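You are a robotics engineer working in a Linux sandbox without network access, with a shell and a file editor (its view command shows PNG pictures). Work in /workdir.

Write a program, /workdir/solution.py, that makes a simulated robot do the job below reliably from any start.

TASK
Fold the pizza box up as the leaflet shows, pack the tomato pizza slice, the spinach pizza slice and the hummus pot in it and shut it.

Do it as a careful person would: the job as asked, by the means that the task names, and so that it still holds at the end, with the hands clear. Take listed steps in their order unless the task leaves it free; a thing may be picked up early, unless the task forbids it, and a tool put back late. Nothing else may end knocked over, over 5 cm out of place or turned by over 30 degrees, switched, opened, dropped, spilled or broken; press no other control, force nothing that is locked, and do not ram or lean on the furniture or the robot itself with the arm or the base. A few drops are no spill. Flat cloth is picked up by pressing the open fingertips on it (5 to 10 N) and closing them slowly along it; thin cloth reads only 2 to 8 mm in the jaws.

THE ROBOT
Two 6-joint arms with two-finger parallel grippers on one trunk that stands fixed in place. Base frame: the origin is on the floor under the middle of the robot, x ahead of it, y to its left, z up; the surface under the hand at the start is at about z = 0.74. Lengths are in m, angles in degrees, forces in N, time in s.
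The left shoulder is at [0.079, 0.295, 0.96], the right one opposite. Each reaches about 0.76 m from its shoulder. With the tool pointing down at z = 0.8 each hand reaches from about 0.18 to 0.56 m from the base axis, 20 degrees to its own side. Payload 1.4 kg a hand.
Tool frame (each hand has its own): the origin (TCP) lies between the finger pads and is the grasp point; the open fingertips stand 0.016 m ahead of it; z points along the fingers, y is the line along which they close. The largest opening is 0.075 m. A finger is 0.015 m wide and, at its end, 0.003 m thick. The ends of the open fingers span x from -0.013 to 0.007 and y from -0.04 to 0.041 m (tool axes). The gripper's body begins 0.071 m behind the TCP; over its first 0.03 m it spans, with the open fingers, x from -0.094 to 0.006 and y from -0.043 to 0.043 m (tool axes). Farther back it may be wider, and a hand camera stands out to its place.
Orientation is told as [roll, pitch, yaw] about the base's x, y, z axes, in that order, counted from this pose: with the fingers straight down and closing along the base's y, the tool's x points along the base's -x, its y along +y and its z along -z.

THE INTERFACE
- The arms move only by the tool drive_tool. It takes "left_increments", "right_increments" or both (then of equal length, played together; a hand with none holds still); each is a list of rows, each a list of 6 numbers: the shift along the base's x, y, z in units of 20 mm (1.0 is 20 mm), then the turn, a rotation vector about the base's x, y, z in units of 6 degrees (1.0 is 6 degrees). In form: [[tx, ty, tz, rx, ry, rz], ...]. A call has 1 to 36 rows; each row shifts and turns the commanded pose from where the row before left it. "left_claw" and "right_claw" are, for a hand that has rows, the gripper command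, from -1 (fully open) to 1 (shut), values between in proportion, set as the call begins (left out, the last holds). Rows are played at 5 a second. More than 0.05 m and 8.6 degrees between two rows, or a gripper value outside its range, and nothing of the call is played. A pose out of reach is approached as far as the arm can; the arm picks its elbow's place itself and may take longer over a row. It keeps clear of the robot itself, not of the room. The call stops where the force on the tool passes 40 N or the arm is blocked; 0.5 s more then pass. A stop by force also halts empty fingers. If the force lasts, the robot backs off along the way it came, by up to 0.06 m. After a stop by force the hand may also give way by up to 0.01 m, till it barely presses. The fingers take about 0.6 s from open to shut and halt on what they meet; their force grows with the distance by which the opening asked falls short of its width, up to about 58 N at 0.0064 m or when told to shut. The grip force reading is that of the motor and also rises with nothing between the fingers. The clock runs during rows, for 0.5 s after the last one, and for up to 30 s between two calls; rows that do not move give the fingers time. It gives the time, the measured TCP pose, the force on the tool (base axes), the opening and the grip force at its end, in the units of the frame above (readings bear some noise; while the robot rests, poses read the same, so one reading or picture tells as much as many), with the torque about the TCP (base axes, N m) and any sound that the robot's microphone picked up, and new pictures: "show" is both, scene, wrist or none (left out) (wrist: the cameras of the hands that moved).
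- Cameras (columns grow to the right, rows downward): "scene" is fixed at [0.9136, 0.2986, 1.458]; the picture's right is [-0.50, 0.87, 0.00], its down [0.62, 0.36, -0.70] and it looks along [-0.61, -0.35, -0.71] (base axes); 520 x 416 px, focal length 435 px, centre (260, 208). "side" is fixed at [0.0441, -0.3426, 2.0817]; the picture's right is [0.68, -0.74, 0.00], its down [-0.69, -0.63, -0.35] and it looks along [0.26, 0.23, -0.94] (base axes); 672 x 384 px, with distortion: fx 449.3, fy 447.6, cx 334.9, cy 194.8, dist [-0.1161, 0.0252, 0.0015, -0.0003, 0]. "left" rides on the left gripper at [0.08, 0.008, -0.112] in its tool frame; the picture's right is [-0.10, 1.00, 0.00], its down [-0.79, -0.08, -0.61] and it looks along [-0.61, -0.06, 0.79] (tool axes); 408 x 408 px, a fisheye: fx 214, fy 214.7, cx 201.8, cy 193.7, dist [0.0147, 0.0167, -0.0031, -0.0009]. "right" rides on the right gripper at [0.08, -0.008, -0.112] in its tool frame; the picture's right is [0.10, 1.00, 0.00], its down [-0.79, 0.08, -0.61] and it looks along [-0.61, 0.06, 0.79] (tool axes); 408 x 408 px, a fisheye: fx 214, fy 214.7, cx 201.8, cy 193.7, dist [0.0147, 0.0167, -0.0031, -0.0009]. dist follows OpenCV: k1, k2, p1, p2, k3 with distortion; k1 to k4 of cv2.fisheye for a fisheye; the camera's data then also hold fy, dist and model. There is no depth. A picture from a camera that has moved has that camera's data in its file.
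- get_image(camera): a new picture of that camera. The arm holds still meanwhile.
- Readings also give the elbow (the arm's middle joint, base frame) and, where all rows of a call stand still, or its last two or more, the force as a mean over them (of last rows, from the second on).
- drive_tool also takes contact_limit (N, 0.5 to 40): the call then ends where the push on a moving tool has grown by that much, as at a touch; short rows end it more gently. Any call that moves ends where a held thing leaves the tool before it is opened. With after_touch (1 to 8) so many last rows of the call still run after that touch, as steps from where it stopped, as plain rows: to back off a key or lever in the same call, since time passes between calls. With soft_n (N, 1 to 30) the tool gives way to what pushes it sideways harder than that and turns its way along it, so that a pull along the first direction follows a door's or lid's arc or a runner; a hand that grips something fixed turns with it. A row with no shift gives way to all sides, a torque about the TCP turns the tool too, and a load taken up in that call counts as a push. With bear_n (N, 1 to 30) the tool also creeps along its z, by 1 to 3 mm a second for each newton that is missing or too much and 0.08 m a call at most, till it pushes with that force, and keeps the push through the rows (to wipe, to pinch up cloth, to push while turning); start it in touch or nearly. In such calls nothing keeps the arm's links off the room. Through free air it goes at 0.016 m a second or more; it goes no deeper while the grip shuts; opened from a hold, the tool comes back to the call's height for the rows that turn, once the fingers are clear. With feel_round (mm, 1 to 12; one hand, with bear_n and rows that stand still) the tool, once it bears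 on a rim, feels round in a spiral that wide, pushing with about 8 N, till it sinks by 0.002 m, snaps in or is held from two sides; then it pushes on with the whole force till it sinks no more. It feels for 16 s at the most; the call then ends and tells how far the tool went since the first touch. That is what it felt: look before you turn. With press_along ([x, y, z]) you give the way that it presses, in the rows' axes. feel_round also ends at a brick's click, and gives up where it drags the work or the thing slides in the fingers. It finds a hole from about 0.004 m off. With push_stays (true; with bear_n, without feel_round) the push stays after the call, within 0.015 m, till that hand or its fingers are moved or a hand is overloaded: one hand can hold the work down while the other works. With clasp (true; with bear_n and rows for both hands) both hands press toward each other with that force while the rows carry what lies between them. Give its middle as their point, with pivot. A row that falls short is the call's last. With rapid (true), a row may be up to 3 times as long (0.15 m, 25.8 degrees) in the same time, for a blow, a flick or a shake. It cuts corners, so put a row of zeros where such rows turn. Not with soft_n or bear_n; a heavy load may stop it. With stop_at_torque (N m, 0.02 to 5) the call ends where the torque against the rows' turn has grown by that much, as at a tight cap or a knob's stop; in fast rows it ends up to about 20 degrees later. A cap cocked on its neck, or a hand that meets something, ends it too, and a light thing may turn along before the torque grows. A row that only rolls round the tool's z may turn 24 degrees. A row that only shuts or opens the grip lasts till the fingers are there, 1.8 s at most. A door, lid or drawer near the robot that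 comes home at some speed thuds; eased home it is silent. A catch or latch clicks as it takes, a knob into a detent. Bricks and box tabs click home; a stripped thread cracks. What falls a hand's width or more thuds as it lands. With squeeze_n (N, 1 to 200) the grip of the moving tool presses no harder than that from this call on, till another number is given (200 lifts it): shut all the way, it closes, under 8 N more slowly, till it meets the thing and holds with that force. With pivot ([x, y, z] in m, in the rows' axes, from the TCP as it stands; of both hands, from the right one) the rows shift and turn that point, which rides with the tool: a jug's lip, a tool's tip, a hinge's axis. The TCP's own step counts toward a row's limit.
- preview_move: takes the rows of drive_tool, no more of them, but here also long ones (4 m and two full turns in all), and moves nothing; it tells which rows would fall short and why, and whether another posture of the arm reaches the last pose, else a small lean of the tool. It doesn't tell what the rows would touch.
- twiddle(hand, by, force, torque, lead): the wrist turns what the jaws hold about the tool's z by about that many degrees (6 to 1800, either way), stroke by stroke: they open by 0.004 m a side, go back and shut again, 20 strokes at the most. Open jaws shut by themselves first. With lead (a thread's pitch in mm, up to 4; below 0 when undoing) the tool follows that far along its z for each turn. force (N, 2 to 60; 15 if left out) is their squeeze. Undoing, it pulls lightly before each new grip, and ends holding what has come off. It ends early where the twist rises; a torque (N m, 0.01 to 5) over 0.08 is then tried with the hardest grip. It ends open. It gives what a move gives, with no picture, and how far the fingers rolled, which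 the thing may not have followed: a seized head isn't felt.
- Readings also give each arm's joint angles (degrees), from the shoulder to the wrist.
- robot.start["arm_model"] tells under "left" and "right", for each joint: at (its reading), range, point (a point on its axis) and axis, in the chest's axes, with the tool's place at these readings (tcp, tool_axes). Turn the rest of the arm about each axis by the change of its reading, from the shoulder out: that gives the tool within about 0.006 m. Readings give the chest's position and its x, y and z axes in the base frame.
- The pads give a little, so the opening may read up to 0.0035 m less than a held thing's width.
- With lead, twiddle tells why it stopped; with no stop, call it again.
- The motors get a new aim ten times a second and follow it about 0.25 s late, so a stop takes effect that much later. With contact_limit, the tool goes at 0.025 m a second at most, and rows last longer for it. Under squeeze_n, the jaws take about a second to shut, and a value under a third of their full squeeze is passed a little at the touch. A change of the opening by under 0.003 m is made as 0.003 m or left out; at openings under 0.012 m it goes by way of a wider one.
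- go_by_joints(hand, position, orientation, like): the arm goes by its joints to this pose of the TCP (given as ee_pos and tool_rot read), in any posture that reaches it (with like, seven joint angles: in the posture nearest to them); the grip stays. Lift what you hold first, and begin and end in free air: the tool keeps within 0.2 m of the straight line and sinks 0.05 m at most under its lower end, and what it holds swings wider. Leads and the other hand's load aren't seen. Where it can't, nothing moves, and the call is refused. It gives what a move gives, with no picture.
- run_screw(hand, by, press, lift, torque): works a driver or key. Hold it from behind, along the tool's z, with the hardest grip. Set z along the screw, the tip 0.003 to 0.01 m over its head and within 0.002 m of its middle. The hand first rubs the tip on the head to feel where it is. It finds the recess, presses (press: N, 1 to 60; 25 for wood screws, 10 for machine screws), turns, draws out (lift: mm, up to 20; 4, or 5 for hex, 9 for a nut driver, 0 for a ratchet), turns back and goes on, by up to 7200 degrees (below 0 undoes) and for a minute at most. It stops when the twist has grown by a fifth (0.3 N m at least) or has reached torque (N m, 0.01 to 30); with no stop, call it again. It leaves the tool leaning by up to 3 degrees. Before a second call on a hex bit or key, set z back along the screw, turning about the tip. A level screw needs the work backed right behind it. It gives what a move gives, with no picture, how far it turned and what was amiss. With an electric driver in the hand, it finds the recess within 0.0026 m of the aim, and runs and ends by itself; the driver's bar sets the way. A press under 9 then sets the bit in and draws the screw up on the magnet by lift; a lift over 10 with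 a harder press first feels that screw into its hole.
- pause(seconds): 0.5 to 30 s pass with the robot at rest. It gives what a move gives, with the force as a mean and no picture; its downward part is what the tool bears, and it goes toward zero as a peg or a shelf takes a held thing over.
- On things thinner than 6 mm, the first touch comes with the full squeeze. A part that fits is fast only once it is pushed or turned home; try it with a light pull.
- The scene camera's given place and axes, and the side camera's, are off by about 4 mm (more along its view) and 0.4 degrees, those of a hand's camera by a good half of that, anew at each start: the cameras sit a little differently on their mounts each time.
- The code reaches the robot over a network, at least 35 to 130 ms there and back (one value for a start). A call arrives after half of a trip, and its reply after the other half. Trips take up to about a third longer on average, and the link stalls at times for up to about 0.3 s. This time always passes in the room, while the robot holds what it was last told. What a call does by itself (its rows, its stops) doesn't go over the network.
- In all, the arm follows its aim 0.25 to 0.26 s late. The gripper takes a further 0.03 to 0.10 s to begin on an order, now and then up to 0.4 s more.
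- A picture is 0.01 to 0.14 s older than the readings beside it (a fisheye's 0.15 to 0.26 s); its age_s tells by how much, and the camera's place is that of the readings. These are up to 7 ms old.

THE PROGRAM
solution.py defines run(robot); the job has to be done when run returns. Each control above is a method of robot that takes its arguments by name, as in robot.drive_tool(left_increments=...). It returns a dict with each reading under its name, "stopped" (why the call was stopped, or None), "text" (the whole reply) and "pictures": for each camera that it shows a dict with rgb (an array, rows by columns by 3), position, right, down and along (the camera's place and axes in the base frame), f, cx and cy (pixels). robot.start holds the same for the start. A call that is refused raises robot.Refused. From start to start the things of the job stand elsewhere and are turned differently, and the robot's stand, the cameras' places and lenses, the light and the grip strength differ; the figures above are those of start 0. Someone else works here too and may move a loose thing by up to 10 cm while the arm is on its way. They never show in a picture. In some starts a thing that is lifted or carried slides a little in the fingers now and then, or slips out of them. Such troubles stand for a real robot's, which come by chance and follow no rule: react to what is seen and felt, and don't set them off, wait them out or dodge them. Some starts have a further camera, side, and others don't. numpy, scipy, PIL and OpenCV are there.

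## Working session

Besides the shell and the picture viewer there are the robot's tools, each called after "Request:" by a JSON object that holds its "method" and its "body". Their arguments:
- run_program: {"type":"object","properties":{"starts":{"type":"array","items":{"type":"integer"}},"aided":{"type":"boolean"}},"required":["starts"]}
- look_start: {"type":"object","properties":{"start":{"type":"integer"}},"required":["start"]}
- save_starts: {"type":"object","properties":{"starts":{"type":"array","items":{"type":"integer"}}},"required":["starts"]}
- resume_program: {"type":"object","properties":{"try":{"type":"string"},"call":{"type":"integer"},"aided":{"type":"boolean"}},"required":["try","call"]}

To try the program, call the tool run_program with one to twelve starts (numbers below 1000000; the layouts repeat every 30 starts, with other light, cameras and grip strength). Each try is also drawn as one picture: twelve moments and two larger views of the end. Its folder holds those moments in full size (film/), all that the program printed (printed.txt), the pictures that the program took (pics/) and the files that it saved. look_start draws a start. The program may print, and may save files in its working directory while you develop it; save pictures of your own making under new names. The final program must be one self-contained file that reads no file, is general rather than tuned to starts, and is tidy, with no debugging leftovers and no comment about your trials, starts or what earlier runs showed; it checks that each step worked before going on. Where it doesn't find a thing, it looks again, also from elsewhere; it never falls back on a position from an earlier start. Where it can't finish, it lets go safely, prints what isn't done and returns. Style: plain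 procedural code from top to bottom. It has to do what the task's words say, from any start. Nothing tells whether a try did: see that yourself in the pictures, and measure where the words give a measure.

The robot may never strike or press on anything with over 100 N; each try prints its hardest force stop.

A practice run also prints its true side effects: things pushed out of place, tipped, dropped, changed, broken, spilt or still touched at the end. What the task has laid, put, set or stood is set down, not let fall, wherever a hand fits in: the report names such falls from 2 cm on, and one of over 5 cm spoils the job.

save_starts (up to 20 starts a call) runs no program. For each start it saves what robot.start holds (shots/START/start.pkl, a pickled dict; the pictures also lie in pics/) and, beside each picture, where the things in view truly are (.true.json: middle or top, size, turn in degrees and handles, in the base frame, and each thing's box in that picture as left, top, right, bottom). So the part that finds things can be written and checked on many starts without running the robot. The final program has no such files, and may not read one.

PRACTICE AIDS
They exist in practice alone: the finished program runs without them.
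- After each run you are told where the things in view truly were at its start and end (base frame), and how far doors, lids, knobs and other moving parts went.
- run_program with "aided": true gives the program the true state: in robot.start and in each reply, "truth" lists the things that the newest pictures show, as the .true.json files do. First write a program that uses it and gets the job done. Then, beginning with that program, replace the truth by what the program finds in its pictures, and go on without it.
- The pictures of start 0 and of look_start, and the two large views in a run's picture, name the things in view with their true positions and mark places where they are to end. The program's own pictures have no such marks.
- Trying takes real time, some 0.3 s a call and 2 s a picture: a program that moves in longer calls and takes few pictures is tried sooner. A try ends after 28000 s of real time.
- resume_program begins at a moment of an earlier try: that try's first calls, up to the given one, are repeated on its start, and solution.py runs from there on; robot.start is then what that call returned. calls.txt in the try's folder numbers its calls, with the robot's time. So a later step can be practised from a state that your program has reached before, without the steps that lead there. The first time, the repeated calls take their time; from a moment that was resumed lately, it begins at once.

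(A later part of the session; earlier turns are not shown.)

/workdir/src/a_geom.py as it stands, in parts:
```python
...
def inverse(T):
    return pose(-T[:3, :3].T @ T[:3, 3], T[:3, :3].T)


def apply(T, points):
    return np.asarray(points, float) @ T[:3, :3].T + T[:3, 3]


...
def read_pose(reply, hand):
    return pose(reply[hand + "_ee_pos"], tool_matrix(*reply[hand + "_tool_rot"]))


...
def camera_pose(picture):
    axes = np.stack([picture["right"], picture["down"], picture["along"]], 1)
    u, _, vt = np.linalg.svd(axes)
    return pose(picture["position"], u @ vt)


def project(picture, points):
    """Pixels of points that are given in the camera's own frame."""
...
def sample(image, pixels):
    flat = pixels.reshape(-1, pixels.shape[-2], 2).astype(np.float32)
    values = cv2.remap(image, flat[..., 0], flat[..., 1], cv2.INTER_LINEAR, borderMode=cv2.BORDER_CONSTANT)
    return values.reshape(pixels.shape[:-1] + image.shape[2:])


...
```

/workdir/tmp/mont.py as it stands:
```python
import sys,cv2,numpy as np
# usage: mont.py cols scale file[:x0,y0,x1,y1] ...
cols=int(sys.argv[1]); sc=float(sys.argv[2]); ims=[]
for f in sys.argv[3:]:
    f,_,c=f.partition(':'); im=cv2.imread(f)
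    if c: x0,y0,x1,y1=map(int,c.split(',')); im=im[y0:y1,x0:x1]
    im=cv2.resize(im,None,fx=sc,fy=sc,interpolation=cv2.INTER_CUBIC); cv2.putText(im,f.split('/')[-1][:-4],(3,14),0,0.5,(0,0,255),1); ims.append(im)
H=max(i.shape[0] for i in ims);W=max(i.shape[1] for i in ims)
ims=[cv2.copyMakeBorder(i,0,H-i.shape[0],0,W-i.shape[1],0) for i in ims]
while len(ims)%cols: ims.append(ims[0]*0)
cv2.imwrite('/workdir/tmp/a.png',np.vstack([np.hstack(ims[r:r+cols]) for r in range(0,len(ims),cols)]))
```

Request:
{"method": "run_program", "body": {"starts": [0]}}

```text
start 0: the program ran to its end; ended at 60 s after 33 calls; force stops 0; side effects: none; picture: runs/005_start0/film.png
truly, at the start (base frame, m): pizza box middle [0.342, -0.09, 0.741], turned 169.0 degrees; tomato pizza slice middle [0.26, 0.268, 0.748], turned 170.0 degrees; pizza box inside top [0.342, -0.092, 0.743], turned 169.0 degrees; spinach pizza slice middle [0.411, 0.136, 0.748], turned -100.0 degrees; hummus pot middle [0.58, 0.241, 0.75], turned 59.0 degrees; pan support middle [0.359, 0.294, 0.781], turned 90.0 degrees; pan support middle [0.403, 0.294, 0.781], turned 90.0 degrees; pan support middle [0.447, 0.294, 0.781], turned 90.0 degrees; pizza box right side middle [0.228, -0.068, 0.741], turned to 0.0 degrees (shut 90.0, open 0.0); drying block middle [0.425, 0.308, 0.752], turned -90.0 degrees; pizza box right front ear middle [0.249, 0.037, 0.741], turned to -0.0 degrees (shut 90.0, open 0.0); pan support middle [0.491, 0.294, 0.781], turned 90.0 degrees; pizza box right back ear middle [0.208, -0.172, 0.741], turned to 0.0 degrees (shut 90.0, open 0.0); pizza box front wall middle [0.363, 0.014, 0.741], turned to -0.0 degrees (shut 90.0, open 0.0); pizza box back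 wall middle [0.322, -0.195, 0.741], turned to -0.0 degrees (shut 90.0, open 0.0); pizza box wall top middle [0.368, 0.041, 0.741], turned to -0.0 degrees (shut 90.0, open 0.0)
truly, at the end (base frame, m): pizza box middle [0.342, -0.091, 0.741], turned 169.0 degrees; tomato pizza slice middle [0.26, 0.268, 0.748], turned 170.0 degrees; pizza box inside top [0.342, -0.092, 0.743], turned 169.0 degrees; spinach pizza slice middle [0.411, 0.136, 0.748], turned -100.0 degrees; hummus pot middle [0.58, 0.241, 0.75], turned 59.0 degrees; pizza box back wall middle [0.322, -0.195, 0.741], turned to 0.0 degrees (shut 90.0, open 0.0); pizza box left side middle [0.456, -0.113, 0.742], turned to 0.0 degrees (shut 90.0, open 0.0); pizza box left back ear middle [0.436, -0.217, 0.742], turned to 0.0 degrees (shut 90.0, open 0.0); pizza box right side middle [0.228, -0.068, 0.741], turned to 0.0 degrees (shut 90.0, open 0.0); pizza box front wall middle [0.363, 0.014, 0.741], turned to -0.0 degrees (shut 90.0, open 0.0); pizza box right back ear middle [0.208, -0.172, 0.742], turned to 0.0 degrees (shut 90.0, open 0.0); pizza box inner wall middle [0.373, 0.068, 0.741], turned to -0.0 degrees (shut 90.0, open 0.0); pizza box wall top middle [0.368, 0.041, 0.741], turned to -0.0 degrees (shut 90.0, open 0.0); pizza box lid middle [0.303, -0.294, 0.741], turned to -0.0 degrees (shut 90.0, open 0.0); pizza box left front ear middle [0.477, -0.007, 0.742], turned to 0.0 degrees (shut 90.0, open 0.0); pizza box left lid wing middle [0.406, -0.317, 0.742], turned to 0.0 degrees (shut 90.0, open 0.0)
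truly, parts that move: pizza box right side turns from 90 (shut) to 0 (open) degrees: 0 at the start, 0 to 0 on the way, 0 at the end; pizza box right front ear turns from 90 (shut) to 0 (open) degrees: -0 at the start, -0 to -0 on the way, -0 at the end; pizza box right back ear turns from 90 (shut) to 0 (open) degrees: 0 at the start, 0 to 0 on the way, 0 at the end; pizza box front wall turns from 90 (shut) to 0 (open) degrees: -0 at the start, -0 to -0 on the way, -0 at the end; pizza box back wall turns from 90 (shut) to 0 (open) degrees: -0 at the start, -0 to -0 on the way, 0 at the end; pizza box wall top turns from 90 (shut) to 0 (open) degrees: -0 at the start, -0 to -0 on the way, -0 at the end; pizza box left side turns from 90 (shut) to 0 (open) degrees: 0 at the start, 0 to 0 on the way, 0 at the end; pizza box left back ear turns from 90 (shut) to 0 (open) degrees: 0 at the start, 0 to 0 on the way, 0 at the end
   0.1] lag [ 0.15  1.87  0.84 -1.54  0.02  0.05] [ -5.8  -2.3 -14.5] [-0.7, 0.2, 0.5] stopped in row 17 (right hand): the force on the tool changed by as much as was asked; the commanded pose now lies on the row's line, as far along as the tool got False 32.4
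t: 32.4
left_ee_pos: [0.3251, 0.2224, 0.9732]
left_tool_rot: [-0.7, 0.1, -0.3]
left_force: [0.1, -0.7, -0.4]
left_mean force: [0.0, 0.71, -0.1]
left_wrist_torque: [-0.02, -0.02, -0.01]
left_opening: 0.075
left_grasp_force: 0.1
left_joint angles: [13.7, 10.1, 0.0, 95.2, 74.6, 89.3, 13.4]
left_elbow: [0.124, 0.284, 1.2201]
right_ee_pos: [0.3658, -0.0977, 0.7595]
right_tool_rot: [0.6, -1.0, -0.1]
right_force: [-0.7, 0.2, 0.5]
right_mean force: [-0.35, -0.76, 5.76]
right_wrist_torque: [0.0, -0.03, 0.02]
right_opening: 0.0
right_grasp_force: 44.8
right_joint angles: [30.0, 42.7, 0.0, 98.5, 37.6, 90.0, 30.1]
right_elbow: [0.2319, -0.2, 1.154]
right joints allow a turn about the tool's z of: [90.0, -150.0]
chest position: [-0.0001, -0.0001, 0.96]
chest axes: [[1.0, 0.0, 0.0], [0.0, 1.0, 0.0], [0.0, 0.0, 1.0]]
stopped in row 17 (right hand): the force on the tool changed by as much as was asked; the commanded pose now lies on the row's line, as far along as the tool got
up moved [-0.  -2.4 -0.3  4.6 -0.  -0.1] lag [ 0.01 -1.3  -1.14  0.61  0.02  0.11] [ 7.8  4.6 11.6] [-0.3, 0.4, -3.6] None False 34.6
[0.3897, -0.1141, 0.867] [1.3, -2.5, -0.9] 35.5
still moved [ 0.  -0.1  0.1  2.7  0.1 -0.4] lag [-0.07  0.15 -0.55  0.49 -0.05 -0.57] [ 0.8 -0.4  1.4] [-2.1, -0.4, -1.0] None False 37.0
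4 8 moved [3.7 3.2 3.4 4.  3.3 3.1] lag [0.24 0.99 0.09 0.47 0.69 0.36] [-3.6 -2.6 -4.9] [-1.8, -2.3, 1.9] None False 39.6
0 8 moved [-3.2 -1.4 -3.3 -3.1 -2.5 -3. ] lag [-0.53 -1.66 -0.59 -0.39 -0.79 -0.61] [ 7.5  2.1 11.9] [-0.4, 1.9, -3.4] None False 42.2
 moved [ 20.6   6.1   1.9 -22.  -19.  -65.4] lag [ 0.54  0.98 -1.   -0.8  -0.53 -0.42] [ 3.6 -8.5 -0.5] [-6.3, 3.9, -2.4] None False 46.4
 moved [ 3.2 -0.1  4.8 -6.4 -0.   3. ] lag [ 0.13 -0.97  1.07 -0.86 -0.72  0.33] [-2.1  2.4  1.8] [5.6, 2.2, 0.4] None False 48.0
 moved [  5.6   0.   -0.7   0.1  -0.2 -47.1] lag [  3.52  -3.23   5.4   -2.31  -0.57 -33.58] [-1.6  2.1 -0.9] [0.7, -0.8, 0.1] None True 50.8
 moved [ 0.  -0.   0.  -0.   0.  -0.4] lag [  3.51  -3.22   5.38  -2.3   -0.57 -33.19] [-1.8  2.3 -0.9] [-0.6, -0.6, 0.8] None False 53.0
 moved [-13.1 -14.9  24.2  -8.4  -0.1 134.6] lag [-1.35 -0.91  0.04 -0.16 -0.49 -5.76] [ 1.1 -4.7  5.3] [4.0, 2.7, -0.9] None True 59.5
```

```bash
cd /workdir; head -17 runs/005_start0/printed.txt | cut -c1-170; ls runs/005_start0/pics/*.png | tr '\n' ' '; python3 tmp/mont.py 3 1.5 $(ls runs/005_start0/pics/*left.png | tail -4) $(ls runs/005_start0/pics/*right.png | tail -1) $(ls runs/005_start0/pics/*scene.png | tail -1)
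```

```text
 moved [-20.8  15.8   7.1 -23.1   0.4 -19.6] lag [-0.43  0.87 -0.24 -0.51  0.28 -0.83] [ 3.2 -3.  -4.7] [-4.5, -1.3, 1.5] None False 3.0
4 8 moved [3.4 3.9 3.5 2.5 3.6 2.9] lag [0.2  0.97 0.29 0.98 0.67 0.28] [-6.9 -4.1 -4.2] [0.7, -0.7, 1.3] None False 5.6
0 8 moved [-3.4 -1.6 -2.7 -2.9 -2.8 -3.3] lag [-0.4  -1.4  -0.99 -0.13 -0.57 -0.38] [ 8.9  2.6 11.3] [-0.1, 1.6, -1.7] None False 8.2
4 3 moved [3.2 2.1 2.5 3.1 2.6 3.1] lag [0.38 0.51 0.55 0.74 0.86 0.49] [-6.7 -3.4 -2.9] [0.4, -1.9, 1.4] None False 9.8
0 3 moved [-3.3 -2.3 -2.5 -3.2 -2.3 -2.7] lag [-0.28 -1.22 -0.92 -0.05 -0.8  -0.77] [ 7.3  3.1 10.2] [0.4, 0.1, -2.9] None False 11.4
2 6 moved [ 1.3 -0.   0.5  1.6  0.8  0.7] lag [0.37 0.79 0.59 0.3  0.41 0.51] [-6.4 -1.4 -5.8] [-0.8, -1.2, 1.8] None False 13.7
2.3 2 moved [ 0.3  0.   0.4  0.  -0.   0.3] lag [0.4  1.08 0.48 0.58 0.71 0.54] [-7.1 -2.6 -6.7] [0.6, -0.3, 2.5] None False 15.1
2.6 2 moved [0.5 0.5 0.1 0.5 0.6 0.5] lag [0.18 0.92 0.68 0.37 0.44 0.34] [-6.9 -3.2 -6.4] [-0.4, -1.4, 2.5] None False 16.5
2.0 2 moved [-0.2  0.  -0.  -0.2 -0.1 -0. ] lag [-0.18  0.29  0.09 -0.03 -0.03 -0.22] [-0.5 -1.4 -1.8] [0.0, 1.0, 1.6] None False 17.9
1.5 2 moved [-0.1  0.  -0.1  0.  -0.1 -0. ] lag [-0.55 -0.26 -0.27 -0.58 -0.44 -0.69] [ 5.1 -0.4  1.7] [-3.0, 0.9, 0.8] None False 19.3
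1.0 2 moved [-0.5 -0.1  0.  -0.8 -0.  -0.4] lag [-0.57 -0.7  -0.81 -0.29 -0.9  -0.83] [7.3 1.8 6.3] [-1.8, 0.3, -2.5] None False 20.7
0.5 2 moved [-0.7 -0.1 -0.7 -0.2 -0.6 -0.7] lag [-0.34 -1.11 -0.65 -0.57 -0.78 -0.61] [7.8 3.1 8. ] [-1.5, 0.7, -2.8] None False 22.1
0 2 moved [-0.4 -0.1 -0.4 -0.8 -0.4 -0.3] lag [-0.46 -1.47 -0.79 -0.29 -0.86 -0.85] [ 8.4  2.5 11. ] [0.8, 1.4, -2.6] None False 23.5
-0.5 2 moved [-0.5 -0.5 -0.5 -0.4 -0.5 -0.8] lag [-0.49 -1.42 -0.79 -0.42 -0.9  -0.58] [ 8.8  2.7 11. ] [1.0, 1.2, -3.3] None False 24.9
-0.8 2 moved [-0.2 -0.2 -0.2 -0.2 -0.3 -0.1] lag [-0.59 -1.54 -0.94 -0.5  -0.89 -0.79] [10.3  2.3 12.2] [-0.6, 1.5, -2.7] None False 26.3
 moved [ 7.8  5.3  3.  -9.9 -0.1  7.6] lag [ 0.14  0.81  0.67 -0.45 -0.02  0.15] [-4.7 -1.5 -7.2] [0.7, -0.4, 3.0] None False 28.4
touch moved [-0.   4.8  1.7 -6.6 -0.   0.1] lag [ 0.15  1.87  0.84 -1.54  0.02  0.05] [ -5.8  -2.3 -14.5] [-0.7, 0.2, 0.5] stopped in row 17 (right hand): the force on th
runs/005_start0/pics/000_left.png runs/005_start0/pics/000_right.png runs/005_start0/pics/000_scene.png runs/005_start0/pics/000_side.png runs/005_start0/pics/020_right.png runs/005_start0/pics/022_right.png runs/005_start0/pics/030_left.png runs/005_start0/pics/033_left.png runs/005_start0/pics/034_scene.png runs/005_start0/pics/036_left.png runs/005_start0/pics/037_scene.png runs/005_start0/pics/039_left.png runs/005_start0/pics/042_left.png 
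```

View /workdir/tmp/a.png

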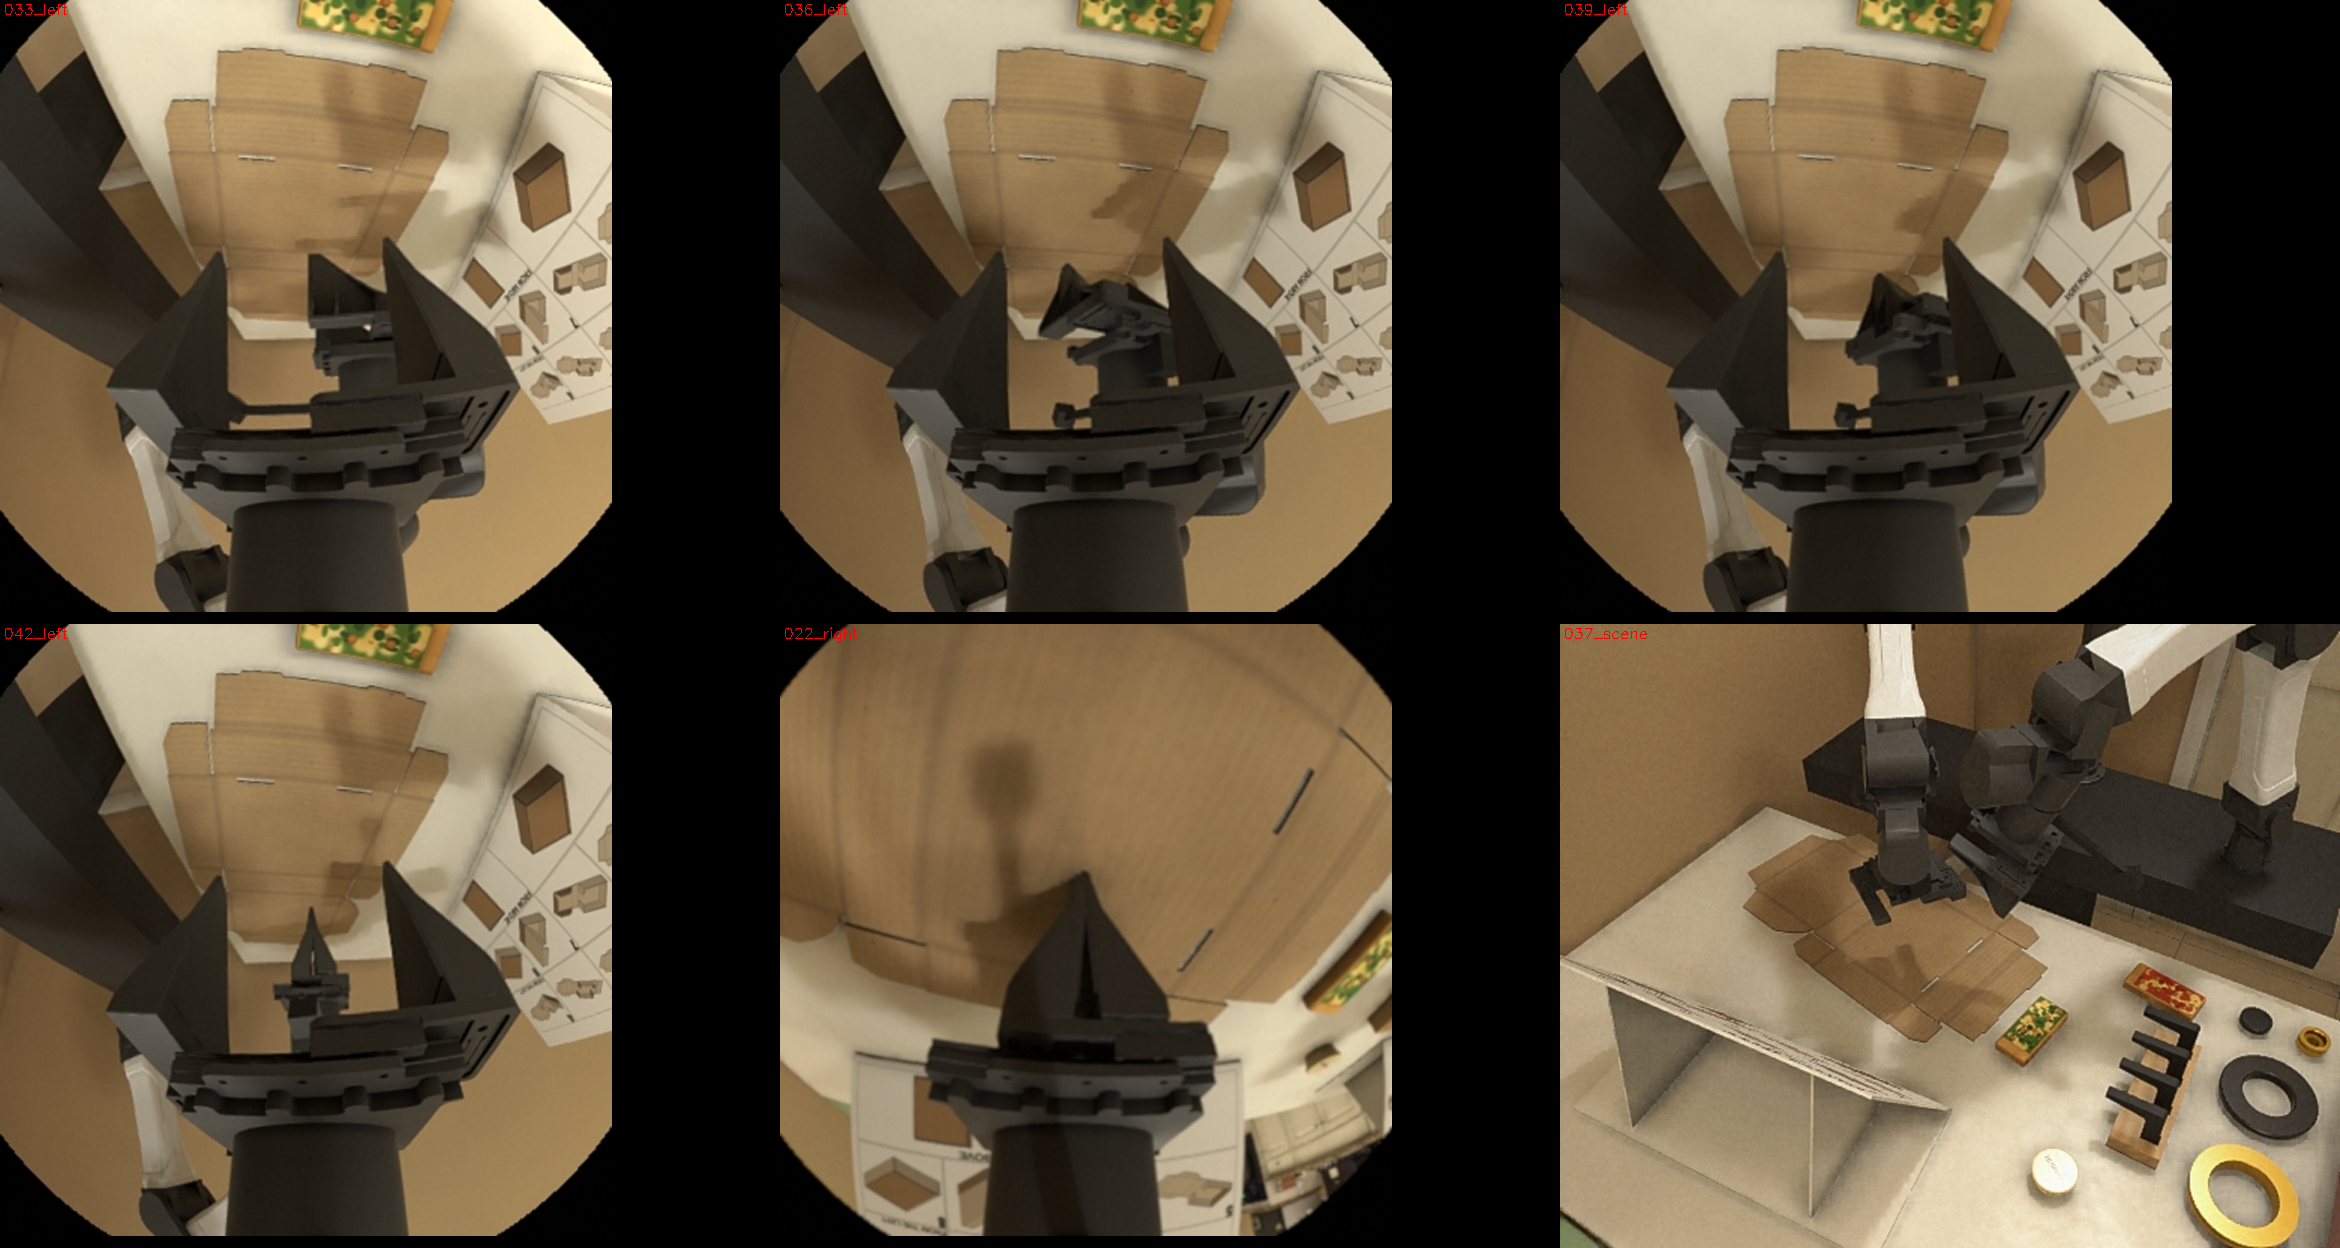

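```bash
cd /workdir; cat > tmp/tips.py <<'EOF'
import sys; sys.path.insert(0,'/workdir/tmp')
from calib import *
X,Z=None,None
ims=[]
for h in ('right','left'):
  acc=[]
  for i in range(30):
    st=pickle.load(open(f'shots/{i}/start.pkl','rb')); pic=st['pictures'][h]
    Mt=inverse(read_pose(st,h))@camera_pose(pic)
    if i<6 or i%10==0: print(h,i,(Mt[:3,3]*1000).round(1),Mt[:3,2].round(3),pic['rgb'].shape,pic['f'],pic['cx'],pic['cy'],st[h+'_opening'])
    z,y=np.mgrid[0.03:-0.075:-0.00025,-0.075:0.075:0.00025]
    P=np.stack([z*0+0.007,y,z],-1)
    o=sample(pic['rgb'],project(pic,apply(inverse(Mt),P)))
    acc.append(o)
    if i<4: ims.append(o)
  ims.insert(len(ims)-4,np.median(acc,0).astype(np.uint8))
ims=[(255*(i/255)**0.6).astype(np.uint8) for i in ims]
for im in ims:
    for y in (-37.5,37.5): cv2.line(im,(int((y+75)*4),0),(int((y+75)*4),420),(255,0,0))
    cv2.line(im,(0,56),(600,56),(255,0,0))
cv2.imwrite('tmp/a.png',np.vstack([np.hstack(ims[:3]),np.hstack(ims[5:8])])[:,:,::-1])
EOF
python3 tmp/tips.py
```

```text
right 0 [  79.6   -8.9 -112.1] [-0.61  0.06  0.79] (408, 408, 3) 214.0 201.8 193.7 0.075
right 1 [  78.6   -8.5 -111.9] [-0.61  0.06  0.79] (408, 408, 3) 214.0 201.8 193.7 0.0749
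right 2 [  80.3   -7.1 -112. ] [-0.61  0.06  0.79] (408, 408, 3) 214.0 201.8 193.7 0.0749
right 3 [  78.4   -7.2 -111.8] [-0.61  0.06  0.79] (408, 408, 3) 214.0 201.8 193.7 0.0749
right 4 [  79.    -9.3 -112. ] [-0.61  0.06  0.79] (408, 408, 3) 214.0 201.8 193.7 0.0749
right 5 [  79.8   -6.3 -112.1] [-0.61  0.06  0.79] (408, 408, 3) 214.0 201.8 193.7 0.0749
right 10 [  80.    -8.8 -112.2] [-0.61  0.06  0.79] (408, 408, 3) 214.0 201.8 193.7 0.075
right 20 [  78.5   -7.2 -112.2] [-0.61  0.06  0.79] (408, 408, 3) 214.0 201.8 193.7 0.075
left 0 [  78.9    8.  -111.9] [-0.61 -0.06  0.79] (408, 408, 3) 214.0 201.8 193.7 0.075
left 1 [  79.6    8.1 -111.9] [-0.61 -0.06  0.79] (408, 408, 3) 214.0 201.8 193.7 0.0749
left 2 [  79.7    7.2 -112. ] [-0.61 -0.06  0.79] (408, 408, 3) 214.0 201.8 193.7 0.0749
left 3 [  79.9    7.9 -112. ] [-0.61 -0.06  0.79] (408, 408, 3) 214.0 201.8 193.7 0.0749
left 4 [  78.8    8.2 -111.8] [-0.61 -0.06  0.79] (408, 408, 3) 214.0 201.8 193.7 0.0749
left 5 [  79.9    7.4 -112. ] [-0.61 -0.06  0.79] (408, 408, 3) 214.0 201.8 193.7 0.0749
left 10 [  79.3    8.  -112. ] [-0.61 -0.06  0.79] (408, 408, 3) 214.0 201.8 193.7 0.075
left 20 [  79.7    8.1 -111.9] [-0.61 -0.06  0.79] (408, 408, 3) 214.0 201.8 193.7 0.075
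```

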